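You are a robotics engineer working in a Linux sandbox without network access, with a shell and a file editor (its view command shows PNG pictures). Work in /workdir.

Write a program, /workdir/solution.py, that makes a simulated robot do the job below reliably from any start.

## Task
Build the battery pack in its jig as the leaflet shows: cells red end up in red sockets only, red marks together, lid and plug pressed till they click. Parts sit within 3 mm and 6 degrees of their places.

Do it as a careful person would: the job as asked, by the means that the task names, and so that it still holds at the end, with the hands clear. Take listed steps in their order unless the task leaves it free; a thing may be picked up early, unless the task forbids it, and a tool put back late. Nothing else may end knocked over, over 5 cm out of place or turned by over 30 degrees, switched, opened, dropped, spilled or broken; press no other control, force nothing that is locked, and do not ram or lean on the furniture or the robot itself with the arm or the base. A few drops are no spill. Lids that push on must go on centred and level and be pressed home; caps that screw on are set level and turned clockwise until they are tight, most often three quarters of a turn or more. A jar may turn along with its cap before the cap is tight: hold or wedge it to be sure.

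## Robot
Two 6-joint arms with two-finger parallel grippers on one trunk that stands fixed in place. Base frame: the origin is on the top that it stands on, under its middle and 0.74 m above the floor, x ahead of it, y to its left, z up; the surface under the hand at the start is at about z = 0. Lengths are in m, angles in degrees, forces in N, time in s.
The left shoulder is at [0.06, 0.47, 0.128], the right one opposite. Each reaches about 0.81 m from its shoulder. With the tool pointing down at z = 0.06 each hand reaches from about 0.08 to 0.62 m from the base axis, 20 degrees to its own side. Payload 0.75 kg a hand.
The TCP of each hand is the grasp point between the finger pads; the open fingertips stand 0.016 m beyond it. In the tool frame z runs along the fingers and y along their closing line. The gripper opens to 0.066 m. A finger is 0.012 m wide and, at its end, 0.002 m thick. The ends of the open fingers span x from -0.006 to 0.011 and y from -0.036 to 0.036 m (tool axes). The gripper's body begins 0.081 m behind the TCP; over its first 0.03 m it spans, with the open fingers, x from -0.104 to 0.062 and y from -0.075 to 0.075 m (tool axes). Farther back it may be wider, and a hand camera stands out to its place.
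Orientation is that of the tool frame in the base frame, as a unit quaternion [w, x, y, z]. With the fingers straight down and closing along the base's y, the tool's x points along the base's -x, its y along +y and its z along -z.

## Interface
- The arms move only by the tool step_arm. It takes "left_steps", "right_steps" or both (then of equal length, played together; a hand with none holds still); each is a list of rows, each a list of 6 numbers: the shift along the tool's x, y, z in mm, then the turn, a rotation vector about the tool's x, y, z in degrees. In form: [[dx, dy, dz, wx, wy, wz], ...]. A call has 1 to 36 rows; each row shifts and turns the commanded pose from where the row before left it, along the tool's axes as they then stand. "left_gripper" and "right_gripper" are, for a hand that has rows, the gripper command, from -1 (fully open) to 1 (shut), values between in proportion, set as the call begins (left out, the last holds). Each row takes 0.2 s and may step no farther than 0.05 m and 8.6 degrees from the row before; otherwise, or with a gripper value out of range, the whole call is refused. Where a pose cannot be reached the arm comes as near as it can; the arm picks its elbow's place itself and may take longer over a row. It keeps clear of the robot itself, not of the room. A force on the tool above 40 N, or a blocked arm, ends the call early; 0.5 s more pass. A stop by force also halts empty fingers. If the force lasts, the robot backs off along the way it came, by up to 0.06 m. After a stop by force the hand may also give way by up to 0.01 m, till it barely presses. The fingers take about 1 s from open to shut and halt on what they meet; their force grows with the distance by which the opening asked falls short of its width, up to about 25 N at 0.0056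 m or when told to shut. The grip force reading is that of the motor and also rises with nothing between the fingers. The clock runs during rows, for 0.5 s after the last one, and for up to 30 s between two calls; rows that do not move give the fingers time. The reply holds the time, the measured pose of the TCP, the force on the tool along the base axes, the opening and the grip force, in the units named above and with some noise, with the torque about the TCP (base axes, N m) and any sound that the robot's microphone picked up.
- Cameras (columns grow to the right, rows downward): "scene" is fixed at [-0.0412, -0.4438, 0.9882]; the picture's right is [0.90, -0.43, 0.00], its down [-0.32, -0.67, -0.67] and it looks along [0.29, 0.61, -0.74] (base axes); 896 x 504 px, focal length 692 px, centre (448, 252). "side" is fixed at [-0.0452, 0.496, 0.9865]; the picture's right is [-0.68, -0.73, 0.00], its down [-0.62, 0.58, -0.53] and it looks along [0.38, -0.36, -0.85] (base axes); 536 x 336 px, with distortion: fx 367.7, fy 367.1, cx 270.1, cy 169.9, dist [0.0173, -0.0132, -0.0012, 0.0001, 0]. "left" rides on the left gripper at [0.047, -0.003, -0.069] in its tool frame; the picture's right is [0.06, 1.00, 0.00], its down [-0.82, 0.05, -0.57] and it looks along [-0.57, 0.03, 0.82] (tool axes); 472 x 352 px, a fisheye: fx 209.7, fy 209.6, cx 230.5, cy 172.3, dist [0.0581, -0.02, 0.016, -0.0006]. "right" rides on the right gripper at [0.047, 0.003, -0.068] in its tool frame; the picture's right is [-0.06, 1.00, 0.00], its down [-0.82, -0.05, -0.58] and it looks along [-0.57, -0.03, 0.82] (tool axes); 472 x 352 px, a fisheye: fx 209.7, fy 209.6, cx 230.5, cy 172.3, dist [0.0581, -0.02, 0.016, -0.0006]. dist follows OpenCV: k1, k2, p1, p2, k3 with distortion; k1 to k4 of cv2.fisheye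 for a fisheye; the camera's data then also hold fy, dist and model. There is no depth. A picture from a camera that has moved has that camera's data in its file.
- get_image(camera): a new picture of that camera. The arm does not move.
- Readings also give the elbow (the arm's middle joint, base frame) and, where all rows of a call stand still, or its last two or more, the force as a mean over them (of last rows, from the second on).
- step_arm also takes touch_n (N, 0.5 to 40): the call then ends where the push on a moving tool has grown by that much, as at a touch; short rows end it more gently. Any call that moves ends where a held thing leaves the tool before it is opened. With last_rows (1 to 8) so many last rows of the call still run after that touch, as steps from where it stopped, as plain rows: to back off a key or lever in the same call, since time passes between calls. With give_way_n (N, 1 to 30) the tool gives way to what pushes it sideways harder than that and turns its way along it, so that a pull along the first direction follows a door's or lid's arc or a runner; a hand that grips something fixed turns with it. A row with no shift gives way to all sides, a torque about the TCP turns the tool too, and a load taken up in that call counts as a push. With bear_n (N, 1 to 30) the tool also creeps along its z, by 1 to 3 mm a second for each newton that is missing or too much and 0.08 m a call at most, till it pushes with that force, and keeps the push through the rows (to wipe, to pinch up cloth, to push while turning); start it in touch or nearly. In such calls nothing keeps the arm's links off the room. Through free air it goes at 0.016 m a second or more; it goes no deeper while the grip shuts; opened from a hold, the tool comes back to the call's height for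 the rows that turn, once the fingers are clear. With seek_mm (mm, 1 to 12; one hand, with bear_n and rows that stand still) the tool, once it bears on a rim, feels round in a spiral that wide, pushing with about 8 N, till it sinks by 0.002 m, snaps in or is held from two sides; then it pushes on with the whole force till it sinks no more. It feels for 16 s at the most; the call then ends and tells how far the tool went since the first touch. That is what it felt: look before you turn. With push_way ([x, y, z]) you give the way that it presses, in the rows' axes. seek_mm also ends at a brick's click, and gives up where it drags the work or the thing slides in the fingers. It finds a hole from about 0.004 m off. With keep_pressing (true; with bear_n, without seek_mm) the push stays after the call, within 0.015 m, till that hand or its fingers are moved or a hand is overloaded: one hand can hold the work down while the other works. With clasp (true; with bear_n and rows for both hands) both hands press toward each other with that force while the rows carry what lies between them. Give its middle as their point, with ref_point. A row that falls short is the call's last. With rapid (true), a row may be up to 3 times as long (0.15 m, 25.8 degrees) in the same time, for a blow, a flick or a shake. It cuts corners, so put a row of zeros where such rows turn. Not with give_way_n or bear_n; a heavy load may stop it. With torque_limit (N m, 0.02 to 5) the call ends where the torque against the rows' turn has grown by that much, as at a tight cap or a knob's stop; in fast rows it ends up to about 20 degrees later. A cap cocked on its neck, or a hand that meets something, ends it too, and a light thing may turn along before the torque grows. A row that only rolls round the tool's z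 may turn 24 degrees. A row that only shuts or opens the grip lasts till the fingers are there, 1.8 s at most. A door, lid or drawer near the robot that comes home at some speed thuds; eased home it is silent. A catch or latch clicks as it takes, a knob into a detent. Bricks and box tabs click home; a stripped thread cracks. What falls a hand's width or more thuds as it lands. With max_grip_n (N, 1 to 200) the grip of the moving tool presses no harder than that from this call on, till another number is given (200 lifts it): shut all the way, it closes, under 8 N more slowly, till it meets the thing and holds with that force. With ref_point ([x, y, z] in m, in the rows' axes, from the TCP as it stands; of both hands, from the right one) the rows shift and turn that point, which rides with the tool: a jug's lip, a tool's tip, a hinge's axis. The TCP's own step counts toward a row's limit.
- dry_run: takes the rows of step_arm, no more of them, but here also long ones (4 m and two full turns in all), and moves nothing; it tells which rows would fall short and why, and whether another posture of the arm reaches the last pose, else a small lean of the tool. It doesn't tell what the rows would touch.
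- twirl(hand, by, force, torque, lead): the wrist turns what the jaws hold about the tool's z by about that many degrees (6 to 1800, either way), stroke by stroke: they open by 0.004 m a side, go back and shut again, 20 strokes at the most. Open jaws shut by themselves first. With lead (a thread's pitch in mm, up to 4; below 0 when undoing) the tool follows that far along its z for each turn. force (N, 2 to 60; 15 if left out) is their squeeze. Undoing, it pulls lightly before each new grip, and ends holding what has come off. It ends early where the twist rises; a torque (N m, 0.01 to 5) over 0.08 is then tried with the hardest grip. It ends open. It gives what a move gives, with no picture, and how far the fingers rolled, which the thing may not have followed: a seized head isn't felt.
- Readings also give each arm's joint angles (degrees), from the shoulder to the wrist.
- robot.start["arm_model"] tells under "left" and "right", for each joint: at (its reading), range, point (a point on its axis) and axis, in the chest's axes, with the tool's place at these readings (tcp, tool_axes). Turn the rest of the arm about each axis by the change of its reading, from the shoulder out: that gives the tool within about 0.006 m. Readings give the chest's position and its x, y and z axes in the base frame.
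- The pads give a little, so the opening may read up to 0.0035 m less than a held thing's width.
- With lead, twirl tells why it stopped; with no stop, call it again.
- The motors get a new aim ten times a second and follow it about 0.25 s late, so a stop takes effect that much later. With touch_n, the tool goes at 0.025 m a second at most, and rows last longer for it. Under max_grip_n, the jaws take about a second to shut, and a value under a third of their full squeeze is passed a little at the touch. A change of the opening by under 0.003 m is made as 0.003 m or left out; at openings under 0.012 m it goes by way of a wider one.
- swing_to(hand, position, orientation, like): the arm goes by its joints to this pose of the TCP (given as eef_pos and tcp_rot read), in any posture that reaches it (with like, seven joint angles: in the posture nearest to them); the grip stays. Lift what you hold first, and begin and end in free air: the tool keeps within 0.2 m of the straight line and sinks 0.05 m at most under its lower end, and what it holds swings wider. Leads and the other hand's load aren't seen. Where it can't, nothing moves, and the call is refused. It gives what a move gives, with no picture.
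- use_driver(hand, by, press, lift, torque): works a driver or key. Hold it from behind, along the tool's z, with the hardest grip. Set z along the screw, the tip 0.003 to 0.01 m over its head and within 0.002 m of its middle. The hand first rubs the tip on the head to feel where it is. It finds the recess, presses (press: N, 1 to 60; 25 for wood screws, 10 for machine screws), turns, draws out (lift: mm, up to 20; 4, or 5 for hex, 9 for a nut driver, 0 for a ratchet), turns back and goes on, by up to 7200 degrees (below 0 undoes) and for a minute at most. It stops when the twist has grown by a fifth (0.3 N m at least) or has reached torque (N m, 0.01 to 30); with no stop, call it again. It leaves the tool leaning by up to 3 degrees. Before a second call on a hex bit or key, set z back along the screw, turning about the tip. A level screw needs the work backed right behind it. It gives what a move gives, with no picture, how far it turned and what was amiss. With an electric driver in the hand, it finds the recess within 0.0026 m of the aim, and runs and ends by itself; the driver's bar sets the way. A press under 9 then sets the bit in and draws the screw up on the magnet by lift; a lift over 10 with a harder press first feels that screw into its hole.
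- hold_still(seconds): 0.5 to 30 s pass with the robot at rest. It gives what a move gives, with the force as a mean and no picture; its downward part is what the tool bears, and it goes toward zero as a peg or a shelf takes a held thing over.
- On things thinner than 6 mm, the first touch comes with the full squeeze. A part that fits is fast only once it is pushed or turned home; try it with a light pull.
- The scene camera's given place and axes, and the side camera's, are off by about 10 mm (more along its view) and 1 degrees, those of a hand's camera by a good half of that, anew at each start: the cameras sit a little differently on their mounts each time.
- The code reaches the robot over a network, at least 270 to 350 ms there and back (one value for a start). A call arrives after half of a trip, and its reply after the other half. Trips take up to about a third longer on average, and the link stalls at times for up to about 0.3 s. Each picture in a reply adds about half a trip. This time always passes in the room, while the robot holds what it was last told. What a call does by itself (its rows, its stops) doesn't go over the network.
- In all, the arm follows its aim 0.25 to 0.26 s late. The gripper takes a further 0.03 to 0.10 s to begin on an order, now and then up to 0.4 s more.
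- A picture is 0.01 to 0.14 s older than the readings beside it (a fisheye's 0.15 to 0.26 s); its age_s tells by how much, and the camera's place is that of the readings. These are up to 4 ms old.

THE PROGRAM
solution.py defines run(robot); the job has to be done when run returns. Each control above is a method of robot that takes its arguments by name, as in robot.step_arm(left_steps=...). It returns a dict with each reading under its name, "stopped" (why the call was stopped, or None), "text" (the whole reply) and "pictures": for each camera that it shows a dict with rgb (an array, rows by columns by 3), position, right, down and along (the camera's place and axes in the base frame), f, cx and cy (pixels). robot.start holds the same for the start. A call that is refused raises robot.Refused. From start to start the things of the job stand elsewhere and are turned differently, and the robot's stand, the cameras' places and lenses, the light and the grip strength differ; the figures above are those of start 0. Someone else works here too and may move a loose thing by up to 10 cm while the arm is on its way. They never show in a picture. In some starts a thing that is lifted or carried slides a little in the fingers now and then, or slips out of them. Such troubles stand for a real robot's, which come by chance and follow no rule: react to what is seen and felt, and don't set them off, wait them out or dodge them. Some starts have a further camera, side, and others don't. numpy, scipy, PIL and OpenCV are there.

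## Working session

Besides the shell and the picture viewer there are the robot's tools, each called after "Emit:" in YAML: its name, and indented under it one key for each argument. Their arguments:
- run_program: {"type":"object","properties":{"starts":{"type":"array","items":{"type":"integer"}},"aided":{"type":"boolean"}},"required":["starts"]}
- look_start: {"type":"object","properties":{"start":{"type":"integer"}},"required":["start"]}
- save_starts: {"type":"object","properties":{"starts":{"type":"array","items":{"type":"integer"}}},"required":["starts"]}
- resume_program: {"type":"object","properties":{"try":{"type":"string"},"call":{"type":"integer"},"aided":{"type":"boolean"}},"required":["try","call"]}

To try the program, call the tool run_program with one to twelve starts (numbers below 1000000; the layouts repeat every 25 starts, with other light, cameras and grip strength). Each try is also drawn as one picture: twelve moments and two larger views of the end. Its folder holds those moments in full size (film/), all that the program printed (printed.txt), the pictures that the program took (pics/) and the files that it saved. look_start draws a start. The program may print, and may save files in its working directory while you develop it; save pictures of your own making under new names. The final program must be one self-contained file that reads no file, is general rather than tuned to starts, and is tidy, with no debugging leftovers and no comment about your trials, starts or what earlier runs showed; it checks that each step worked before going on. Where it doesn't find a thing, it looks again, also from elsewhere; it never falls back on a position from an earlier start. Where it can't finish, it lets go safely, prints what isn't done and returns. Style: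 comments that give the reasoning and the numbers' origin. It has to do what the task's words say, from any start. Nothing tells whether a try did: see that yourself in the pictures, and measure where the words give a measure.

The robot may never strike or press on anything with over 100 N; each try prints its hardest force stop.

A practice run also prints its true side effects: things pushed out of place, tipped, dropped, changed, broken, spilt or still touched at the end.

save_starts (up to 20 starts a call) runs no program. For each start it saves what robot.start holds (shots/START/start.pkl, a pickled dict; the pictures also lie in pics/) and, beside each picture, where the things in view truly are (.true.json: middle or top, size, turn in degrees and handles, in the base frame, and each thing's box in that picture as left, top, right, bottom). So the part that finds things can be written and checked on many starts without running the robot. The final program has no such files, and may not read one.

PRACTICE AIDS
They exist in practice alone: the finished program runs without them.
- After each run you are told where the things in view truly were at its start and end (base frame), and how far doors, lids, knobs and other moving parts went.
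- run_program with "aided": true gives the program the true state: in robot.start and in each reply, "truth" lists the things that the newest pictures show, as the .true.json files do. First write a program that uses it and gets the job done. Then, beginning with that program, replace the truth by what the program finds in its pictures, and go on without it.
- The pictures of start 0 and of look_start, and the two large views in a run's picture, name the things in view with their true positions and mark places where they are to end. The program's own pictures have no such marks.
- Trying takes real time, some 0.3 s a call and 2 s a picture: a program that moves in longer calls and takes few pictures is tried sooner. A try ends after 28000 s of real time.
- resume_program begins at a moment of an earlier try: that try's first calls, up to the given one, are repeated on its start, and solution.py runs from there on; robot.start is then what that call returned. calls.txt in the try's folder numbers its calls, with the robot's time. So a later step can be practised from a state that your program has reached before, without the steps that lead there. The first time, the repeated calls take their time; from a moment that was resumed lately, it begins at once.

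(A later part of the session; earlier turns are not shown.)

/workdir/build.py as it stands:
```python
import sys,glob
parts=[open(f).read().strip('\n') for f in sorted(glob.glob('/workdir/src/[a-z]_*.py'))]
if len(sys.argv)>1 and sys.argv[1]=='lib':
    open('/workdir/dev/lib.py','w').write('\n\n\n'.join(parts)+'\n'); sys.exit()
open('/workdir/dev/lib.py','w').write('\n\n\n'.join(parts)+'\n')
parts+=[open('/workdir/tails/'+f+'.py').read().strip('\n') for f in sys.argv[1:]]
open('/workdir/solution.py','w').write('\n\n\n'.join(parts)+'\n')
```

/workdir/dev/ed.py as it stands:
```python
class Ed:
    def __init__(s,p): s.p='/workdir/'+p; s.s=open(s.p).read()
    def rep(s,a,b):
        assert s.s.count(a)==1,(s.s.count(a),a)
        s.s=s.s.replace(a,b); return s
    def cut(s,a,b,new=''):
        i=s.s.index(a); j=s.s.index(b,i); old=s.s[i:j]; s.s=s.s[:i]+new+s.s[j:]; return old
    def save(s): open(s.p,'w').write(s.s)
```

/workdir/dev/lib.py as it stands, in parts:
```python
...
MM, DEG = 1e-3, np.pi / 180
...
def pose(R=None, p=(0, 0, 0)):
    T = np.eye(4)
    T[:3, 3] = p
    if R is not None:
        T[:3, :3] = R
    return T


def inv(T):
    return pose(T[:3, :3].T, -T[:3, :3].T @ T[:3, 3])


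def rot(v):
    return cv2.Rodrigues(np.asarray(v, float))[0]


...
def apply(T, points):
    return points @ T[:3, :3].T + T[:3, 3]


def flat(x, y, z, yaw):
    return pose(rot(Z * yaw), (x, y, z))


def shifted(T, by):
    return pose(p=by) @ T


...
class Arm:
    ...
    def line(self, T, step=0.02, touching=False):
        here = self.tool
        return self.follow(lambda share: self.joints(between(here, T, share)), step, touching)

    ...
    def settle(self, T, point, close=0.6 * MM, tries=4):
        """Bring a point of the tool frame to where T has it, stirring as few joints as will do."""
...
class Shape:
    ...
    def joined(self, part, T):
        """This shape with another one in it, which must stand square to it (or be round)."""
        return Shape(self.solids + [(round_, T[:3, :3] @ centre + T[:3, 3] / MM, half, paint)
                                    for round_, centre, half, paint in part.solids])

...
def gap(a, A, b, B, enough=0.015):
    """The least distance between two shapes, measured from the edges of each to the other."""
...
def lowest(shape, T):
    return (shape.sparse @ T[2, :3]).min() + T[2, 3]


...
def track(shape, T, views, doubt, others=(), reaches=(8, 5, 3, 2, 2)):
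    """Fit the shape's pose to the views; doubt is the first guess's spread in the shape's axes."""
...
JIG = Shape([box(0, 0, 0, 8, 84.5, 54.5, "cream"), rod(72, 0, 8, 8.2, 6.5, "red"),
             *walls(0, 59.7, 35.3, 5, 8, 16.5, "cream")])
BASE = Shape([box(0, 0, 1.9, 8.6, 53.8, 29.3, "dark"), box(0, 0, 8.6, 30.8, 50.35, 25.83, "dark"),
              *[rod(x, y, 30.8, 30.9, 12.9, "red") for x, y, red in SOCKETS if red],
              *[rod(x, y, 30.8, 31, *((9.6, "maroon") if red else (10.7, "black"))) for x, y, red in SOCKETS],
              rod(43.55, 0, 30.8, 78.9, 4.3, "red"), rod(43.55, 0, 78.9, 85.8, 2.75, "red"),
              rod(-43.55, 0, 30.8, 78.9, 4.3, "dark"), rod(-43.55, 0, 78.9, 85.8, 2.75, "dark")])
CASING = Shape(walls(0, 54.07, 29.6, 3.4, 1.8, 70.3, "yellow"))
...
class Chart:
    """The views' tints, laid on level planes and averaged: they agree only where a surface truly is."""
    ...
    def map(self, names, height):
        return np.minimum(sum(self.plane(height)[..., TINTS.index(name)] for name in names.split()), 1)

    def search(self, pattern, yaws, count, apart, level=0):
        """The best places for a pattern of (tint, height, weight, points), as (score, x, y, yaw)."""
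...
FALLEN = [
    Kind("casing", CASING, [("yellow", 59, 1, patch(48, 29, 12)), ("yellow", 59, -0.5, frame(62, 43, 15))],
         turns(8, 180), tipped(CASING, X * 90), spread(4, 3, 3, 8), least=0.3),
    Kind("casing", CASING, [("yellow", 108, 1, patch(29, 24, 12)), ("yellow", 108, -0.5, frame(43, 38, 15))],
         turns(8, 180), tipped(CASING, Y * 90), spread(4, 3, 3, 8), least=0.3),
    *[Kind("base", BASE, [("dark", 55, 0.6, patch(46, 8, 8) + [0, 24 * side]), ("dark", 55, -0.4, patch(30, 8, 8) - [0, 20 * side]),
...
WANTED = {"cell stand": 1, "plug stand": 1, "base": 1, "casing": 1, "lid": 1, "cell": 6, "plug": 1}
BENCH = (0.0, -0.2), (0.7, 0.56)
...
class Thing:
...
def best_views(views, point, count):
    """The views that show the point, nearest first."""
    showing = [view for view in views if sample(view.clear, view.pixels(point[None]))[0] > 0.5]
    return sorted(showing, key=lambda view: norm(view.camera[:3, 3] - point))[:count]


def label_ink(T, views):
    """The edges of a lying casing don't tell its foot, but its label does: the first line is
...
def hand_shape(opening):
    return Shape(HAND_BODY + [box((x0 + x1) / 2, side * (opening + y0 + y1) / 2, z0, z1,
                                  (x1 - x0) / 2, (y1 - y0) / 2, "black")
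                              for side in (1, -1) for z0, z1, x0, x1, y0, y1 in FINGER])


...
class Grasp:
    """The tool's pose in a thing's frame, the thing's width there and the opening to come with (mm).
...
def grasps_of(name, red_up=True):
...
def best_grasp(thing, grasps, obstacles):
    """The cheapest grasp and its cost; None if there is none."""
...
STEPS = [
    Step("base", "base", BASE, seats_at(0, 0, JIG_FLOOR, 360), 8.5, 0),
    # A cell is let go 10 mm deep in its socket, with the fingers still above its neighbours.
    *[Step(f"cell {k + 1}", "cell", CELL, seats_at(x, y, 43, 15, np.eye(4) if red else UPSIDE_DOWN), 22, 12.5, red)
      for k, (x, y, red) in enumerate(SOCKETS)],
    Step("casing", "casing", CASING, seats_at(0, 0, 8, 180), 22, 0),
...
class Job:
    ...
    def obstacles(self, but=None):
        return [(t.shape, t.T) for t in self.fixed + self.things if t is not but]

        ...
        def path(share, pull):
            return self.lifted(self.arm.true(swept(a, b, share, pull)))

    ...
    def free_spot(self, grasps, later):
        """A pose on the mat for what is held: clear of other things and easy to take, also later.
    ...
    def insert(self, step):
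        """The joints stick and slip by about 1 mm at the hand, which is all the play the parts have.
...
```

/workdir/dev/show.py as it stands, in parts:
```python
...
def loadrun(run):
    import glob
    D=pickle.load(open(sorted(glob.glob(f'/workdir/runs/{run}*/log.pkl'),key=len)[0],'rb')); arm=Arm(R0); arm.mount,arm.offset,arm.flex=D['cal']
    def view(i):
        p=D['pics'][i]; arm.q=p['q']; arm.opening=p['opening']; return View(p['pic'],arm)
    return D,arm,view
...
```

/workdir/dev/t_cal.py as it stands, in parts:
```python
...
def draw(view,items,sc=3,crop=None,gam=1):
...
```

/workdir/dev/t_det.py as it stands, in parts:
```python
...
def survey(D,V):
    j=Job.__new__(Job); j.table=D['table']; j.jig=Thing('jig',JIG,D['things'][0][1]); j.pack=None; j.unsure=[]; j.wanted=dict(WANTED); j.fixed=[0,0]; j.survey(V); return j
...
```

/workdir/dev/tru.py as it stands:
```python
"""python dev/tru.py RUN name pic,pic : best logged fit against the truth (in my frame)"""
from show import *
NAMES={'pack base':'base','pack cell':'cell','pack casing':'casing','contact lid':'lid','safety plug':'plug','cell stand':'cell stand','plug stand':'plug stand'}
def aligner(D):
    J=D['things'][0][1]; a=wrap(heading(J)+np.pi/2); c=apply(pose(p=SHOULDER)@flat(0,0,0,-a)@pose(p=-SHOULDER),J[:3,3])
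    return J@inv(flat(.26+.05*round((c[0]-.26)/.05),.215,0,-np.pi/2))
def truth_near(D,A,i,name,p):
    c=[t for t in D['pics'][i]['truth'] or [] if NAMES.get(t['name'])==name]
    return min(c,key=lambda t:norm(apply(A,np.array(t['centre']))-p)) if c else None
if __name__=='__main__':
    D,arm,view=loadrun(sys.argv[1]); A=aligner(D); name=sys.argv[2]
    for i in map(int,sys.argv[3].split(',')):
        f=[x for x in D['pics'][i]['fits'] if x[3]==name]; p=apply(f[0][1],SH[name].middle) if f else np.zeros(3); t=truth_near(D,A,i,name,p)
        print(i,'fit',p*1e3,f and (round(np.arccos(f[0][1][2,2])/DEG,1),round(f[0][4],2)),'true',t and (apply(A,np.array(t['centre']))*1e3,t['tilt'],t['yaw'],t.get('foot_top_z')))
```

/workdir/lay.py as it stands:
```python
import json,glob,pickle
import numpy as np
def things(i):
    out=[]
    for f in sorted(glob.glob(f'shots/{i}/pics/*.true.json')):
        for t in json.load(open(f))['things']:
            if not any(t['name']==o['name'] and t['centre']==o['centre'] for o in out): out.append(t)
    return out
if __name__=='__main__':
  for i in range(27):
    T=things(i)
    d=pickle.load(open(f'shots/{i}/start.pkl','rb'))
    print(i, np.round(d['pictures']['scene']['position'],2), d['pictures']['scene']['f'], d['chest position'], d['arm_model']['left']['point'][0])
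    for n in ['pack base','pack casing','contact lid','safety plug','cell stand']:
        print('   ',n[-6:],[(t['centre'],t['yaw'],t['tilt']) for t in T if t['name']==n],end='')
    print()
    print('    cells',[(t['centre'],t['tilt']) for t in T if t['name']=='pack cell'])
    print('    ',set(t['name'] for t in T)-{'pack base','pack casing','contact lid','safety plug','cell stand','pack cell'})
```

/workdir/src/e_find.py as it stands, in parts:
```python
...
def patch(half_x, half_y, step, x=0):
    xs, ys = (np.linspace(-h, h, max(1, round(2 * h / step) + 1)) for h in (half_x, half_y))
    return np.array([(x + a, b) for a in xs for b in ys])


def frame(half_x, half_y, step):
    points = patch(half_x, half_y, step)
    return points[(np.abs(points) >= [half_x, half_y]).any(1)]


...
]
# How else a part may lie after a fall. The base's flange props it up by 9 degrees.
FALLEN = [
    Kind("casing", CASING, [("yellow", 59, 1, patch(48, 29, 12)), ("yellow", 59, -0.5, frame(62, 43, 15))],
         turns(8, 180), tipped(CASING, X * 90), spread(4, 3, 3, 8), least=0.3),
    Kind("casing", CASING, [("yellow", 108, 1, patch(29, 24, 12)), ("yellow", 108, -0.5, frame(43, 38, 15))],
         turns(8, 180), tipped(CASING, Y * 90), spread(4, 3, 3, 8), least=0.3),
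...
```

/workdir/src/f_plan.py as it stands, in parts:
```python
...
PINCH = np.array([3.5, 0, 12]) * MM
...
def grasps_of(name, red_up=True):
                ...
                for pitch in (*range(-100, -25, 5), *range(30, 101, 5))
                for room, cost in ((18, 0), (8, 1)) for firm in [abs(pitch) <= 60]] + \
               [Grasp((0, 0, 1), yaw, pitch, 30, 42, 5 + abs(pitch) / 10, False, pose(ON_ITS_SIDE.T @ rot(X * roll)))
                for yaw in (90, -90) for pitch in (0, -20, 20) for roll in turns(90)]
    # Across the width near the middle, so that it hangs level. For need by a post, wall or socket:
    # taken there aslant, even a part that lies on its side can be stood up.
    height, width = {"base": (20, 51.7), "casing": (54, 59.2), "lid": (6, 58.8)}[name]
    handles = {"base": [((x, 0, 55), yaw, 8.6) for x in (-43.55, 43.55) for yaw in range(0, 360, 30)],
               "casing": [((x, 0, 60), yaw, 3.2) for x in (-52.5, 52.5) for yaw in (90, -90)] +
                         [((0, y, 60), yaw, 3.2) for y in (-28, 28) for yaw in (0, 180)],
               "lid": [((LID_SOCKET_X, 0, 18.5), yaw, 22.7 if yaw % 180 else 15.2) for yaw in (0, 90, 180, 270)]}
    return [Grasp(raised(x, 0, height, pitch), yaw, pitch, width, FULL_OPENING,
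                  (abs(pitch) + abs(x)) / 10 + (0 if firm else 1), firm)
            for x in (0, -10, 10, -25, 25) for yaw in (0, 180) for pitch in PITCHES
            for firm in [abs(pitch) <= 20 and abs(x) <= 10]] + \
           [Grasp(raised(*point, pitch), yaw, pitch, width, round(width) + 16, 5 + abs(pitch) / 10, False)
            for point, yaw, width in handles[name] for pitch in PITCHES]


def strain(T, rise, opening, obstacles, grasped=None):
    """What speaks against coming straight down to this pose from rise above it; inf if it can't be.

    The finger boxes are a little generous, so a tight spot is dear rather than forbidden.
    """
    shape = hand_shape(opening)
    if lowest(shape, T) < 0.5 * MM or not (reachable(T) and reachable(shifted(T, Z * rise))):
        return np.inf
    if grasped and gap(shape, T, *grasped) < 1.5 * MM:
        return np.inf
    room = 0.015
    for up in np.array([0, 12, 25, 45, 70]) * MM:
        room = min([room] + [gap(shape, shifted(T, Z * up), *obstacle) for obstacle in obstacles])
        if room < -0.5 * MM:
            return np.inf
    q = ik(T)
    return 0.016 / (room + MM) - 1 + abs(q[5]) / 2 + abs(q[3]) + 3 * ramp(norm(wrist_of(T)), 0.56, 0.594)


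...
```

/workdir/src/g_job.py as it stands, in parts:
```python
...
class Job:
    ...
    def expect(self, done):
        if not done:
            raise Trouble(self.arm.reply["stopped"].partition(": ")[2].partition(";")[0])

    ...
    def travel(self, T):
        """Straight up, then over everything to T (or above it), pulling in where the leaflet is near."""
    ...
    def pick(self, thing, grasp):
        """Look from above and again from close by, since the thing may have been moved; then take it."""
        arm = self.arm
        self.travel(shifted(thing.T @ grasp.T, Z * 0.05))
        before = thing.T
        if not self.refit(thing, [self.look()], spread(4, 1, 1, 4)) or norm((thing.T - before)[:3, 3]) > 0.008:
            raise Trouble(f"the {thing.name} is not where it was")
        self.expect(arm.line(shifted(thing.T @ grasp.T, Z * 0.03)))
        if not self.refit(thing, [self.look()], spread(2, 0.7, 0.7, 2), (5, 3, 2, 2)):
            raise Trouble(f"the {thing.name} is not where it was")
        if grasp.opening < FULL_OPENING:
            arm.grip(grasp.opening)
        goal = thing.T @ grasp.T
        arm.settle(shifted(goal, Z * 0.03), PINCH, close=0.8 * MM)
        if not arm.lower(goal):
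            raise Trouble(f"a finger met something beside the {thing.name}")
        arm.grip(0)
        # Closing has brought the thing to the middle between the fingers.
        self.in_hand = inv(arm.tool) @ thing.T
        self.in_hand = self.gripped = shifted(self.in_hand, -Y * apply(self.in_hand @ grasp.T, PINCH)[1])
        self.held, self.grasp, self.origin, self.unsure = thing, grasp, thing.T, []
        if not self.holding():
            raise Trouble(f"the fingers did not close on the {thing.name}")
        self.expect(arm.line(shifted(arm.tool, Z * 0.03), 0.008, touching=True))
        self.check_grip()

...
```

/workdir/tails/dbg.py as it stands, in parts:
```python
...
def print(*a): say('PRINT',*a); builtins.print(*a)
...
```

```bash
cd /workdir && python build.py dbg && cat > dev/t_fall.py <<'EOF'
from t_det import *
import time
D,arm,view=loadrun('020_start12'); A=aligner(D)
for last in (97,108,119):
    V=[view(i) for i in range(last-8,last+1)]
    j=Job.__new__(Job); j.table=D['table']; j.jig=Thing('jig',JIG,D['things'][0][1]); j.unsure=[]; j.fixed=[0,0]
    sh=functools.reduce(lambda s,st:s.joined(st.shape,st.seats[0]),STEPS[1:7],BASE); j.pack=Thing('pack',sh,j.jig.T@STEPS[0].seats[0])
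    j.wanted=dict(WANTED,base=0,cell=0); t0=time.time(); j.survey(V); print('t',time.time()-t0)
    for t in j.things: print(t.name,t.middle*1e3)
    c=[t for t in j.things if t.name=='casing']
    if c:
        T=c[0].T; print(T.round(2)); vs=best_views(V,c[0].middle,4); print('ink',label_ink(T,vs),label_ink(T@pose(rot(Y*np.pi),Z*.072),vs))
        if last==97:
            cv2.imwrite('/tmp/s.png',np.hstack([draw(v,[(CASING,T,[])],sc=1.5) for v in vs[:2]])[...,::-1])
            g,cost=best_grasp(c[0],grasps_of('casing'),j.obstacles(c[0])); print(g and (g.firm,g.width,(T@g.T).round(2)),cost)
            j.held,j.grasp,j.in_hand,j.origin=c[0],g,inv(g.T),T; t0=time.time(); S=j.free_spot(grasps_of('casing'),[]); print(S.round(3),time.time()-t0)
EOF
python dev/t_fall.py; python dev/t_det.py 020; python dev/t_job.py | tail -25
```

```text
t 7.460007190704346
jig [349.7 212.1   8.2]
pack [349.7 212.1  51.8]
cell stand [296.  378.1  13.1]
plug stand [430.4 375.3   7.6]
lid [449.7  15.5  10. ]
plug [478.8 439.7   8.3]
t 7.4482338428497314
jig [349.7 212.1   8.2]
pack [349.7 212.1  51.8]
cell stand [295.7 378.   12.9]
plug stand [430.4 375.2   7.6]
lid [449.7  15.6   9.9]
plug [478.8 439.6   8.7]
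t 7.542120695114136
jig [349.7 212.1   8.2]
pack [349.7 212.1  51.8]
cell stand [295.6 377.9  13.3]
plug stand [430.4 375.3   7.5]
lid [449.8  15.6  10. ]
plug [478.9 439.7   8.3]
020_start12 13 rms [0.3 0.7 1.1] ('plug', array([-0.3, -1. ,  1.1]), 'roll', 31, 'tilt', 93, 90, [0.0, 0.023])
020_start16 13 rms [0.6 1.  1.2] ('plug', array([0.2, 0.2, 1.5]), 'roll', 4, 'tilt', 89, 90, [0.0, 0.014])
020_start17 13 rms [0.5 0.6 0.9] ('plug', array([ 0.2, -0.4,  0.8]), 'roll', 6, 'tilt', 90, 90, [0.0, 0.014])
020_start18 13 rms [0.4 0.6 1.1] ('plug', array([-0.7, -0. ,  0.5]), 'roll', 3, 'tilt', 90, 90, [0.0, 0.014])
020_start19 13 rms [0.5 0.5 1.4] ('plug', array([ 0.1, -0.1,  2.4]), 'roll', 0, 'tilt', 91, 90, [0.0, 0.014])
020_start20 13 rms [1.4 1.6 1.3] ('plug', array([-1.8,  2.6,  2.8]), 'roll', 1, 'tilt', 91, 90, [0.0, 0.014])
020_start21 13 rms [0.6 0.9 0.9] ('plug', array([-1.2,  0.8,  1.5]), 'roll', 1, 'tilt', 98, 90, [0.0, 0.014])
020_start7 13 rms [0.7 1.2 0.8] ('plug', array([0.8, 1.7, 0.2]), 'roll', 0, 'tilt', 90, 90, [0.008, 0.022])
0 3s n12 lid* c9 w23 t30; ->[360  40]
1 4s n13 lid* c8 w59 t40; ->[340  20]; plug* c7 w30 t0; ->[480 400]
2 3s n12 casing* c9 w3 t30; ->[480 160]
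3 3s n12 plug* c4 w22 t0; ->[480 440]
4 4s n13 casing* c7 w59 t40; ->[480 160]; lid* c7 w23 t20; ->[340  20]; plug* c4 w22 t0; ->[440 440]
5 3s n12 casing* c5 w59 t30; ->[480 160]
6 4s n12 casing* c6 w59 t40; ->[360  40]
7 4s n12 plug c6 w22 t30; ->[440 320]
8 3s n11 casing* c7 w3 t20; ->[480 160]; plug* c5 w22 t0; ->[480 260]
9 3s n13 lid* c8 w59 t40; ->[380  60]; plug* c6 w30 t0; ->[400 420]
10 3s n13 casing* c7 w3 t20; ->[380  60]
11 3s n13 plug* c5 w22 t10; ->[420 300]
12 3s n12 
13 3s n12 casing c4 w59 t20
14 5s n13 base* c6 w52 t40; ->[160 160]
15 4s n13 casing* c6 w59 t40; ->[480 160]; plug* c4 w22 t5; ->[460 320]
16 3s n12 casing* c7 w3 t20; ->[480 160]
17 3s n12 plug* c4 w22 t10; ->[480 280]
18 3s n12 
19 4s n12 base* c5 w9 t0; ->[160   0]; plug* c4 w22 t0; ->[480 440]
20 3s n13 
21 3s n12 plug* c4 w22 t0; ->[480 440]
22 3s n12 casing* c7 w3 t20; ->[380  60]; plug* c4 w22 t0; ->[440 440]
23 3s n12 
24 3s n12 casing* c7 w3 t20; ->[380  60]
```

```bash
cd /workdir && cat >> dev/t_fall.py <<'EOF'
V=[view(i) for i in range(89,98)]; ch=Chart(V,D['table'],*BENCH)
print(apply(A,np.array([.121,.124,.03])))
for k in FALLEN[:2]:
    for sc,x,y,yaw in ch.search(k.pattern,k.yaws,3,.02):
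        T=flat(x,y,0,yaw)@k.rest; vs=best_views(V,apply(T,k.shape.middle),4); f=track(k.shape,T,vs,k.doubt,[]); print(round(sc,2),x,y,yaw/DEG,f.quality,f.count,len(vs))
vs=best_views(V,np.array([.121,.124,.03]),3)
cv2.imwrite('/tmp/s.png',np.hstack([v.rgb.astype(np.uint8) for v in vs]+[cv2.resize(np.dstack([ch.map('yellow',59)*255]*3).astype(np.uint8)[::-1,::-1],(380,352))])[...,::-1])
EOF
sed -i 's/for last in (97,108,119)/for last in (97,)/' dev/t_fall.py; python dev/t_fall.py | tail -8
```

```text
plug [478.8 439.7   8.3]
[0.1 0.1 0. ]
0.29 0.126 0.1500000000000003 136.0 0.2847682119205298 302 2
0.28 0.14200000000000002 0.16800000000000032 136.0 0.052980132450331126 453 3
0.25 0.58 0.23400000000000037 8.0 0.0641025641025641 156 2
0.33 0.128 0.20000000000000034 48.0 0.07906976744186046 215 2
0.29 0.114 0.18200000000000033 48.0 0.11870503597122302 278 2
0.29 0.534 0.2500000000000004 56.0 0.11494252873563218 348 2
```

View /tmp/s.png

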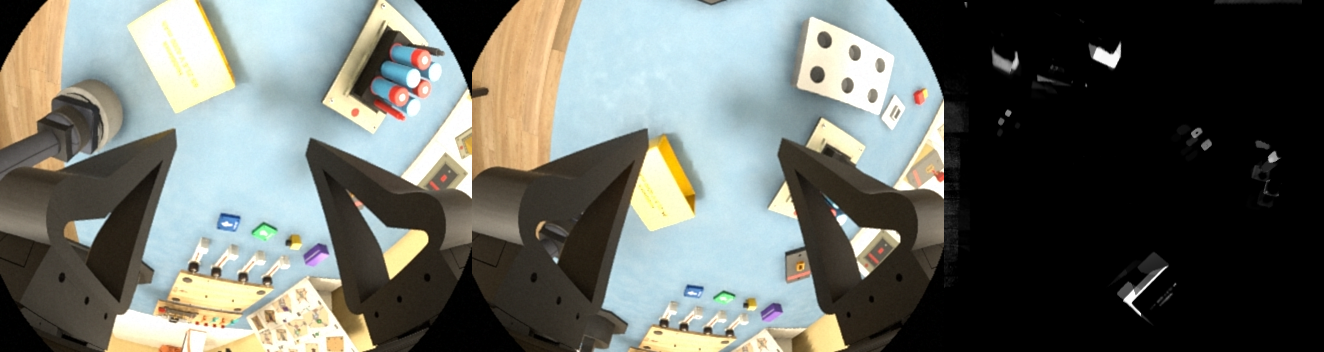

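```bash
cd /workdir && python - <<'EOF'
import sys; sys.path.insert(0,'dev')
from ed import Ed
e=Ed('src/e_find.py')
e.rep('''[("yellow", 59, 1, patch(48, 29, 12)), ("yellow", 59, -0.5, frame(62, 43, 15))],''','''[("yellow pale", 59, 1, patch(48, 29, 12)), ("yellow pale", 59, -0.5, frame(62, 43, 15))],''')
e.rep('''[("yellow", 108, 1, patch(29, 24, 12)), ("yellow", 108, -0.5, frame(43, 38, 15))],''','''[("yellow pale", 108, 1, patch(29, 24, 12)), ("yellow pale", 108, -0.5, frame(43, 38, 15))],''')
e.rep("# How else a part may lie after a fall. The base's flange props it up by 9 degrees.","# How else a part may lie after a fall. The casing's upper face may be glaring pale, and the\n# base's flange props it up by 9 degrees.")
e.save()
EOF
python build.py dbg; sed -i 's/for last in (97,)/for last in (97,108,119)/; s/^cv2.imwrite(.\/tmp\/s.png.,np.hstack(\[v.rgb.*//' dev/t_fall.py; python dev/t_fall.py | grep -v "stand\|^jig\|^pack\|^lid\|^plug"
```

```text
t 3.328876256942749
casing [110.1 122.9  32. ]
[[ 0.7  0.  -0.7  0.1]
 [-0.7 -0.  -0.7  0.1]
 [-0.   1.   0.   0. ]
 [ 0.   0.   0.   1. ]]
ink 57.911926 -8.898804Traceback (most recent call last):
  File "/workdir/dev/t_fall.py", line 15, in <module>
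    g,cost=best_grasp(c[0],grasps_of('casing'),j.obstacles(c[0])); print(g and (g.firm,g.width,(T@g.T).round(2)),cost)
                                               ~~~~~~~~~~~^^^^^^
  File "/workdir/dev/lib.py", line 1256, in obstacles
    return [(t.shape, t.T) for t in self.fixed + self.things if t is not but]
             ^^^^^^^
AttributeError: 'int' object has no attribute 'shape'
```

```bash
cd /workdir && sed -i 's/j.fixed=\[0,0\]$/j.fixed=[Thing("foot", ARM_FOOT, pose(p=SHOULDER * [1, 1, 0])),Thing("pole", CAMERA_POLE, pose(p=X * 0.035))]/' dev/t_fall.py; python dev/t_fall.py | grep -v "stand\|^jig\|^pack\|^lid\|^plug"
```

```text
t 3.3028430938720703
casing [110.1 122.9  32. ]
[[ 0.7  0.  -0.7  0.1]
 [-0.7 -0.  -0.7  0.1]
 [-0.   1.   0.   0. ]
 [ 0.   0.   0.   1. ]]
ink 57.911926 -8.898804
None infTraceback (most recent call last):
  File "/workdir/dev/t_fall.py", line 16, in <module>
    j.held,j.grasp,j.in_hand,j.origin=c[0],g,inv(g.T),T; t0=time.time(); S=j.free_spot(grasps_of('casing'),[]); print(S.round(3),time.time()-t0)
                                                 ^^^
AttributeError: 'NoneType' object has no attribute 'T'
```

```bash
cd /workdir && cat dev/t_plan.py | head -40; cat > dev/t_fall2.py <<'EOF'
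"""which end-wall grasps clear a lying casing?"""
from lib import *
T=flat(.25,.1,0,0)@FALLEN[0].rest
print(T.round(3))
for z in (60,63,66):
  for y in (-20,-10,0,10):
    row=[]
    for pitch in (30,40,45,50,60,70):
        best=None
        for s in (1,-1):
            g=Grasp((52.5,y,z),90,s*pitch,3.2,19,0); t=T@g.T
            if t[2,2]<0: best=f'{gap(hand_shape(19),t,CASING,T)*1e3:5.1f}/{lowest(hand_shape(19),t)*1e3:4.0f}'
            elif 0: pass
            g=Grasp((52.5,y,z),-90,s*pitch,3.2,19,0); t=T@g.T
            if t[2,2]<0: b2=f'{gap(hand_shape(19),t,CASING,T)*1e3:5.1f}/{lowest(hand_shape(19),t)*1e3:4.0f}'
        row.append(best+' '+b2)
    print(z,y,' | '.join(row))
EOF
python dev/t_fall2.py
```

```text
import sys,time; sys.path.insert(0,'/workdir')
from lib import *
import os; os.chdir('/workdir')
import lay
NM={'pack base':('base',BASE),'pack casing':('casing',CASING),'contact lid':('lid',LID),'safety plug':('plug',PLUG),'pack cell':('cell',CELL),'cell stand':('cell stand',CELL_STAND),'plug stand':('plug stand',PLUG_STAND)}
def world(i):
    out=[Thing('foot',ARM_FOOT,flat(.06,.47,0,0)),Thing('pole',CAMERA_POLE,flat(.035,0,0,0))]
    for t in lay.things(i):
        c=t['centre']; T=flat(c[0],c[1],0,t.get('yaw',0)*DEG)
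        if t['name']=='leaflet' and c[1]>0: out.append(Thing('leaflet',LEAFLET,flat(c[0],c[1],0,(t['yaw']+90)*DEG)@pose(p=-X*.096)@LEAFLET_LEAN))
        if t['name'] not in NM: continue
        if t['name']=='safety plug': T=flat(*c,t['yaw']*DEG)@pose(rot(X*np.pi/2))
        if t['name']=='pack cell': T=flat(*c,0)@(UPSIDE_DOWN if t['tilt']>90 else np.eye(4))
        if any(norm(o.T[:3,3]-T[:3,3])<.004 for o in out): continue
        out.append(Thing(*NM[t['name']],T))
    return out
if __name__=='__main__':
  for i in range(25):
    W=world(i); t0=time.time(); msg=[]
    for n in ('base','cell','casing','lid','plug'):
        for th in [t for t in W if t.name==n]:
            obs=[(o.shape,o.T) for o in W if o is not th]
            G=grasps_of(n,th.T[2,2]>0)
            f=lambda g:g.cost+strain(th.T@g.T,.1,g.opening,obs,[(th.shape,th.T)])
            g,c=cheapest([g for g in G if g.firm],lambda g:g.cost,f); tag=''
            if g is None: g,c=cheapest(G,lambda g:g.cost,f); tag='*'
            if c>2.5 or tag: msg.append(f"{n}{tag} r{norm(th.T[:2,3]-SHOULDER[:2]):.2f} c{c:.1f}"+(f" w{g.width} t{np.arccos(-(th.T@g.T)[2,2])/DEG:.0f}" if g else ''))
            W.remove(th)
    print(i,round(time.time()-t0,1),len(W),'; '.join(msg))
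[[ 1.     0.     0.     0.25 ]
 [ 0.     0.    -1.     0.136]
 [ 0.     1.     0.     0.031]
 [ 0.     0.     0.     1.   ]]
60 -20  -0.2/  -3  -1.0/ -36 |  -0.2/   4  -0.2/ -12 |  -0.1/   4  -0.1/   0 |  -0.5/   4   0.0/   4 |  -1.3/   5  -1.3/   5 |  -3.1/   5  -3.1/   5
60 -10   2.7/   7   7.7/ -26 |   0.2/  14   3.6/  -2 |  -2.8/  14   0.4/  10 |  -5.9/  14  -1.5/  14 |  -7.6/  15  -7.6/  15 |  -6.3/  15  -6.3/  15
60 0   3.3/  17   3.8/ -16 |  -1.0/  24   0.1/   8 |  -1.2/  24  -1.2/  20 |  -2.3/  24  -2.3/  24 |  -3.8/  25  -3.8/  25 |  -4.3/  25  -4.3/  25
60 10  -0.7/  27  -0.5/  -6 |  -2.5/  34  -2.5/  18 |  -3.1/  34  -3.1/  30 |  -3.6/  34  -3.6/  34 |  -4.1/  35  -4.1/  35 |  -3.9/  35  -3.9/  35
63 -20  -0.2/  -3  -0.4/ -36 |  -0.2/   4  -0.2/ -12 |  -0.1/   4  -0.1/   0 |   0.0/   4   0.0/   4 |  -1.3/   5  -0.8/   5 |  -2.1/   5  -2.1/   5
63 -10   4.9/   7   7.7/ -26 |   0.8/  14   4.9/  -2 |  -0.7/  14   3.4/  10 |  -3.6/  14   0.2/  14 |  -9.1/  15  -5.0/  15 |  -7.3/  15  -7.3/  15
63 0   3.8/  17   6.8/ -16 |   2.0/  24   2.4/   8 |  -0.4/  24   0.9/  20 |  -0.4/  24  -0.4/  24 |  -2.3/  25  -2.3/  25 |  -3.3/  25  -3.3/  25
63 10   0.8/  27   2.5/  -6 |  -0.2/  34  -0.6/  18 |  -1.0/  34  -1.0/  30 |  -1.7/  34  -1.7/  34 |  -2.6/  35  -2.6/  35 |  -2.9/  35  -2.9/  35
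66 -20  -0.2/  -3  -0.4/ -36 |  -0.2/   4  -0.2/ -12 |  -0.1/   4  -0.1/   0 |   0.0/   4   0.0/   4 |  -1.9/   5   0.4/   5 |  -1.1/   5  -1.1/   5
66 -10   7.7/   7   7.7/ -26 |   1.5/  14   6.5/  -2 |   0.5/  14   4.4/  10 |  -1.3/  14   3.2/  14 |  -7.4/  15  -2.4/  15 |  -8.3/  15  -8.3/  15
66 0   5.2/  17   7.7/ -16 |   2.8/  24   4.9/   8 |   2.4/  24   3.0/  20 |   0.0/  24   1.6/  24 |  -0.8/  25  -1.4/  25 |  -2.3/  25  -2.3/  25
66 10   2.3/  27   2.5/  -6 |  -0.2/  34   2.1/  18 |  -1.1/  34   0.7/  30 |  -0.2/  34  -0.2/  34 |  -1.1/  35  -1.1/  35 |  -1.9/  35  -1.9/  35
```

```bash
cd /workdir && python - <<'EOF'
import sys; sys.path.insert(0,'dev')
from ed import Ed
e=Ed('src/f_plan.py')
e.rep('''               "casing": [((x, 0, 60), yaw, 3.2) for x in (-52.5, 52.5) for yaw in (90, -90)] +
''','''               "casing": [((x, y, z), yaw, 3.2) for x in (-52.5, 52.5) for yaw in (90, -90)
                          for y, z in ((0, 60), (-6, 63), (6, 63))] +
''')
e.rep('''def strain(T, rise, opening, obstacles, grasped=None):
    """What speaks against coming straight down to this pose from rise above it; inf if it can't be.
''','''def way_out(T, opening, grasped):
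    """The line on which the open hand comes and goes: upright, unless the thing overhangs the fingers."""
    overhung = grasped and min(gap(hand_shape(opening), shifted(T, Z * up), *grasped) for up in (0.012, 0.025)) < 0
    return -T[:3, 2] if overhung else Z


def strain(T, rise, opening, obstacles, grasped=None):
    """What speaks against coming down to this pose from rise above it; inf if it can't be.
''')
e.rep('''    room = 0.015
    for up in np.array([0, 12, 25, 45, 70]) * MM:
        room = min([room] + [gap(shape, shifted(T, Z * up), *obstacle) for obstacle in obstacles])
''','''    room, way = 0.015, way_out(T, opening, grasped)
    for up in np.array([0, 12, 25, 45, 70]) * MM:
        room = min([room] + [gap(shape, shifted(T, way * up), *obstacle) for obstacle in obstacles])
''')
e.save()
e=Ed('src/g_job.py')
e.rep('''        arm = self.arm
        self.travel(shifted(thing.T @ grasp.T, Z * 0.05))
''','''        arm, way = self.arm, way_out(thing.T @ grasp.T, grasp.opening, (thing.shape, thing.T))
        self.travel(shifted(thing.T @ grasp.T, way * 0.03 + Z * 0.02))
''')
e.rep("self.expect(arm.line(shifted(thing.T @ grasp.T, Z * 0.03)))","self.expect(arm.line(shifted(thing.T @ grasp.T, way * 0.03)))")
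e.rep("arm.settle(shifted(goal, Z * 0.03), PINCH, close=0.8 * MM)","arm.settle(shifted(goal, way * 0.03), PINCH, close=0.8 * MM)")
e.save()
EOF
python build.py dbg; python dev/t_fall.py | grep -v "stand\|^jig\|^pack\|^lid\|^plug" | head -18;  python dev/t_job.py | tail -25 | grep -c TROUBLE
```

```text
t 2.9677846431732178
casing [110.1 122.9  32. ]
[[ 0.7  0.  -0.7  0.1]
 [-0.7 -0.  -0.7  0.1]
 [-0.   1.   0.   0. ]
 [ 0.   0.   0.   1. ]]
ink 57.911926 -8.898804
None inf
0Traceback (most recent call last):
  File "/workdir/dev/t_fall.py", line 16, in <module>
    j.held,j.grasp,j.in_hand,j.origin=c[0],g,inv(g.T),T; t0=time.time(); S=j.free_spot(grasps_of('casing'),[]); print(S.round(3),time.time()-t0)
                                                 ^^^
AttributeError: 'NoneType' object has no attribute 'T'
```

Emit:
run_program:
  starts: [12,16,22,23,24]
  aided: true

```text
start 12: the program ran to its end; ended at 986 s after 615 calls; force stops 0; side effects: none; picture: runs/021_start12/film.png
truly, at the start (base frame, m): pack base middle [0.203, 0.035, 0.043], turned -70.0 degrees; pack cell middle [0.157, 0.321, 0.035], turned -100.0 degrees; pack cell middle [0.249, 0.392, 0.04], turned -76.0 degrees; pack cell middle [0.441, 0.495, 0.035], turned -75.0 degrees; pack cell middle [0.311, 0.357, 0.04], turned -76.0 degrees; pack cell middle [0.464, 0.282, 0.035], turned -75.0 degrees; pack cell middle [0.35, 0.416, 0.04], turned -76.0 degrees; pack casing middle [0.221, 0.172, 0.035], turned -68.0 degrees; contact lid middle [0.461, 0.02, 0.01], turned -52.0 degrees; safety plug middle [0.465, 0.382, 0.012], turned 150.0 degrees; motor arm middle [0.387, -0.273, 0.018], turned -89.0 degrees; motor arm middle [0.458, -0.273, 0.018], turned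 -86.0 degrees; motor arm middle [0.315, -0.273, 0.018], turned -93.0 degrees; leaflet middle [0.679, -0.505, 0.133], turned -90.0 degrees; motor arm middle [0.252, -0.273, 0.018], turned -88.0 degrees; cell stand middle [0.306, 0.381, 0.011], turned -76.0 degrees
truly, at the end (base frame, m): pack base middle [0.36, 0.215, 0.051], turned -90.0 degrees; pack cell middle [0.373, 0.215, 0.051], turned -37.0 degrees; pack cell middle [0.372, 0.19, 0.051], turned -9.0 degrees; pack cell middle [0.348, 0.24, 0.051], turned -169.0 degrees; pack cell middle [0.373, 0.239, 0.051], turned -93.0 degrees; pack cell middle [0.348, 0.189, 0.051], turned -136.0 degrees; pack cell middle [0.348, 0.215, 0.051], turned -102.0 degrees; pack casing middle [0.36, 0.215, 0.051], turned -90.0 degrees; contact lid middle [0.36, 0.215, 0.097], turned -90.0 degrees; safety plug middle [0.36, 0.226, 0.113], turned 89.0 degrees; motor arm middle [0.387, -0.273, 0.018], turned -89.0 degrees; motor arm middle [0.458, -0.273, 0.018], turned -86.0 degrees; motor arm middle [0.315, -0.273, 0.018], turned -93.0 degrees; cell stand middle [0.305, 0.381, 0.011], turned -76.0 degrees; plug stand middle [0.439, 0.379, 0.007], turned -96.0 degrees; leaflet middle [0.679, -0.505, 0.133], turned -90.0 degrees
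cell 3: the held thing left the tool
The battery pack is built.

start 16: the program ran to its end; ended at 2090 s after 1315 calls; force stops 0; side effects: none; picture: runs/021_start16/film.png
truly, at the start (base frame, m): pack base middle [0.17, 0.215, 0.043], turned 124.0 degrees; pack cell middle [0.298, 0.082, 0.035], turned 0.0 degrees; pack cell middle [0.245, 0.412, 0.04], turned -93.0 degrees; pack cell middle [0.272, 0.489, 0.035], turned 127.0 degrees; pack cell middle [0.295, 0.362, 0.04], turned -93.0 degrees; pack cell middle [0.479, 0.202, 0.035], turned -151.0 degrees; pack cell middle [0.349, 0.407, 0.04], turned -93.0 degrees; pack casing middle [0.508, 0.109, 0.035], turned -130.0 degrees; contact lid middle [0.381, 0.007, 0.01], turned 105.0 degrees; safety plug middle [0.531, 0.342, 0.007], turned -28.0 degrees; motor arm middle [0.387, -0.273, 0.018], turned -89.0 degrees; motor arm middle [0.458, -0.273, 0.018], turned -86.0 degrees; motor arm middle [0.315, -0.273, 0.018], turned -93.0 degrees; cell stand middle [0.296, 0.386, 0.011], turned -93.0 degrees; leaflet middle [0.679, -0.505, 0.133], turned -90.0 degrees; motor arm middle [0.252, -0.273, 0.018], turned -88.0 degrees
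truly, at the end (base frame, m): pack base middle [0.361, 0.215, 0.051], turned -90.0 degrees; pack cell middle [0.373, 0.214, 0.051], turned 78.0 degrees; pack cell middle [0.372, 0.24, 0.051], turned -109.0 degrees; pack cell middle [0.349, 0.24, 0.051], turned 12.0 degrees; pack cell middle [0.373, 0.19, 0.051], turned -180.0 degrees; pack cell middle [0.349, 0.19, 0.051], turned -150.0 degrees; pack cell middle [0.348, 0.215, 0.051], turned -125.0 degrees; pack casing middle [0.361, 0.215, 0.051], turned -90.0 degrees; contact lid middle [0.361, 0.215, 0.097], turned -90.0 degrees; safety plug middle [0.36, 0.227, 0.113], turned 89.0 degrees; motor arm middle [0.387, -0.273, 0.018], turned -89.0 degrees; motor arm middle [0.458, -0.273, 0.018], turned -86.0 degrees; motor arm middle [0.315, -0.273, 0.018], turned -93.0 degrees; cell stand middle [0.296, 0.386, 0.011], turned -93.0 degrees; leaflet middle [0.679, -0.505, 0.133], turned -90.0 degrees; motor arm middle [0.252, -0.273, 0.018], turned -88.0 degrees
cell 2: the cell did not go in
cell 2: the cell did not go in
cell 3: the held thing left the tool
cell 4: the cell did not go in
casing: the held thing left the tool
The battery pack is built.

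start 22: the program ran to its end; ended at 945 s after 574 calls; force stops 0; side effects: none; picture: runs/021_start22/film.png
truly, at the start (base frame, m): pack base middle [0.2, 0.194, 0.043], turned 39.0 degrees; pack cell middle [0.205, 0.281, 0.035], turned 72.0 degrees; pack cell middle [0.209, 0.422, 0.04], turned -89.0 degrees; pack cell middle [0.429, 0.346, 0.035], turned 69.0 degrees; pack cell middle [0.262, 0.375, 0.04], turned -89.0 degrees; pack cell middle [0.477, 0.141, 0.035], turned -155.0 degrees; pack cell middle [0.313, 0.424, 0.04], turned -89.0 degrees; pack casing middle [0.488, 0.031, 0.035], turned 53.0 degrees; contact lid middle [0.237, 0.017, 0.01], turned -114.0 degrees; safety plug middle [0.46, 0.466, 0.007], turned 100.0 degrees; cell stand middle [0.261, 0.399, 0.011], turned -89.0 degrees; motor arm middle [0.387, -0.273, 0.018], turned -89.0 degrees; motor arm middle [0.458, -0.273, 0.018], turned -86.0 degrees; motor arm middle [0.315, -0.273, 0.018], turned -93.0 degrees; leaflet middle [0.679, -0.505, 0.133], turned -90.0 degrees; motor arm middle [0.252, -0.273, 0.018], turned -88.0 degrees
truly, at the end (base frame, m): pack base middle [0.36, 0.215, 0.051], turned -90.0 degrees; pack cell middle [0.348, 0.24, 0.051], turned 42.0 degrees; pack cell middle [0.348, 0.214, 0.051], turned -124.0 degrees; pack cell middle [0.373, 0.215, 0.051], turned 82.0 degrees; pack cell middle [0.372, 0.19, 0.051], turned 167.0 degrees; pack cell middle [0.349, 0.189, 0.051], turned 175.0 degrees; pack cell middle [0.373, 0.24, 0.051], turned -123.0 degrees; pack casing middle [0.361, 0.214, 0.051], turned 90.0 degrees; contact lid middle [0.361, 0.214, 0.098], turned -90.0 degrees; safety plug middle [0.36, 0.226, 0.114],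 turned 90.0 degrees; motor arm middle [0.387, -0.273, 0.018], turned -89.0 degrees; motor arm middle [0.458, -0.273, 0.018], turned -86.0 degrees; motor arm middle [0.315, -0.273, 0.018], turned -93.0 degrees; leaflet middle [0.679, -0.505, 0.133], turned -90.0 degrees; plug stand middle [0.485, 0.375, 0.007], turned -90.0 degrees; motor arm middle [0.252, -0.273, 0.018], turned -88.0 degrees
The battery pack is built.

start 23: the program ran to its end; ended at 819 s after 532 calls; force stops 0; side effects: none; picture: runs/021_start23/film.png
truly, at the start (base frame, m): pack base middle [0.205, 0.159, 0.043], turned -62.0 degrees; pack cell middle [0.208, 0.36, 0.035], turned 152.0 degrees; pack cell middle [0.295, 0.411, 0.04], turned -90.0 degrees; pack cell middle [0.227, 0.406, 0.035], turned -116.0 degrees; pack cell middle [0.348, 0.363, 0.04], turned -90.0 degrees; pack cell middle [0.439, 0.375, 0.035], turned -95.0 degrees; pack cell middle [0.399, 0.411, 0.04], turned -90.0 degrees; pack casing middle [0.272, -0.013, 0.035], turned 114.0 degrees; contact lid middle [0.437, 0.04, 0.01], turned -110.0 degrees; safety plug middle [0.508, 0.307, 0.007], turned -145.0 degrees; motor arm middle [0.387, -0.273, 0.018], turned -89.0 degrees; motor arm middle [0.458, -0.273, 0.018], turned -86.0 degrees; motor arm middle [0.315, -0.273, 0.018], turned -93.0 degrees; leaflet middle [0.679, -0.505, 0.133], turned -90.0 degrees; motor arm middle [0.252, -0.273, 0.018], turned -88.0 degrees; cell stand middle [0.347, 0.387, 0.011], turned -90.0 degrees
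truly, at the end (base frame, m): pack base middle [0.36, 0.215, 0.051], turned -90.0 degrees; pack cell middle [0.348, 0.24, 0.051], turned 138.0 degrees; pack cell middle [0.349, 0.215, 0.051], turned -122.0 degrees; pack cell middle [0.348, 0.191, 0.051], turned -176.0 degrees; pack cell middle [0.372, 0.191, 0.051], turned 147.0 degrees; pack cell middle [0.373, 0.216, 0.051], turned -79.0 degrees; pack cell middle [0.373, 0.24, 0.051], turned -123.0 degrees; pack casing middle [0.36, 0.216, 0.051], turned 90.0 degrees; contact lid middle [0.361, 0.215, 0.097], turned -90.0 degrees; safety plug middle [0.36, 0.227, 0.113], turned 90.0 degrees; motor arm middle [0.387, -0.273, 0.018], turned -89.0 degrees; motor arm middle [0.458, -0.273, 0.018], turned -86.0 degrees; motor arm middle [0.315, -0.273, 0.018], turned -93.0 degrees; cell stand middle [0.346, 0.387, 0.011], turned -90.0 degrees; leaflet middle [0.679, -0.505, 0.133], turned -90.0 degrees; motor arm middle [0.252, -0.273, 0.018], turned -88.0 degrees
The battery pack is built.

start 24: the program ran to its end; ended at 1006 s after 597 calls; force stops 0; side effects: none; picture: runs/021_start24/film.png
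truly, at the start (base frame, m): pack base middle [0.142, 0.211, 0.043], turned 10.0 degrees; pack cell middle [0.243, 0.243, 0.035], turned -171.0 degrees; pack cell middle [0.233, 0.419, 0.04], turned -82.0 degrees; pack cell middle [0.284, 0.426, 0.04], turned -82.0 degrees; pack cell middle [0.291, 0.378, 0.04], turned -82.0 degrees; pack cell middle [0.496, 0.283, 0.035], turned -45.0 degrees; pack cell middle [0.336, 0.433, 0.04], turned -82.0 degrees; pack casing middle [0.474, 0.049, 0.035], turned 63.0 degrees; contact lid middle [0.27, 0.033, 0.01], turned -104.0 degrees; safety plug middle [0.472, 0.412, 0.011], turned 119.0 degrees; cell stand middle [0.287, 0.402, 0.011], turned -82.0 degrees; motor arm middle [0.387, -0.273, 0.018], turned -89.0 degrees; motor arm middle [0.458, -0.273, 0.018], turned -86.0 degrees; motor arm middle [0.315, -0.273, 0.018], turned -93.0 degrees; leaflet middle [0.679, -0.505, 0.133], turned -90.0 degrees; motor arm middle [0.252, -0.273, 0.018], turned -88.0 degrees
truly, at the end (base frame, m): pack base middle [0.36, 0.215, 0.051], turned -90.0 degrees; pack cell middle [0.349, 0.239, 0.051], turned 145.0 degrees; pack cell middle [0.348, 0.214, 0.051], turned -114.0 degrees; pack cell middle [0.348, 0.189, 0.051], turned -109.0 degrees; pack cell middle [0.372, 0.19, 0.051], turned -132.0 degrees; pack cell middle [0.373, 0.215, 0.051], turned -11.0 degrees; pack cell middle [0.372, 0.239, 0.051], turned -114.0 degrees; pack casing middle [0.361, 0.214, 0.051], turned 90.0 degrees; contact lid middle [0.36, 0.215, 0.097], turned -90.0 degrees; safety plug middle [0.36, 0.226, 0.113], turned 90.0 degrees; motor arm middle [0.387, -0.273, 0.018], turned -89.0 degrees; motor arm middle [0.458, -0.273, 0.018], turned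 -86.0 degrees; motor arm middle [0.315, -0.273, 0.018], turned -93.0 degrees; cell stand middle [0.286, 0.402, 0.011], turned -82.0 degrees; leaflet middle [0.679, -0.505, 0.133], turned -90.0 degrees; motor arm middle [0.252, -0.273, 0.018], turned -88.0 degrees
lid: the held thing left the tool
The battery pack is built.
```

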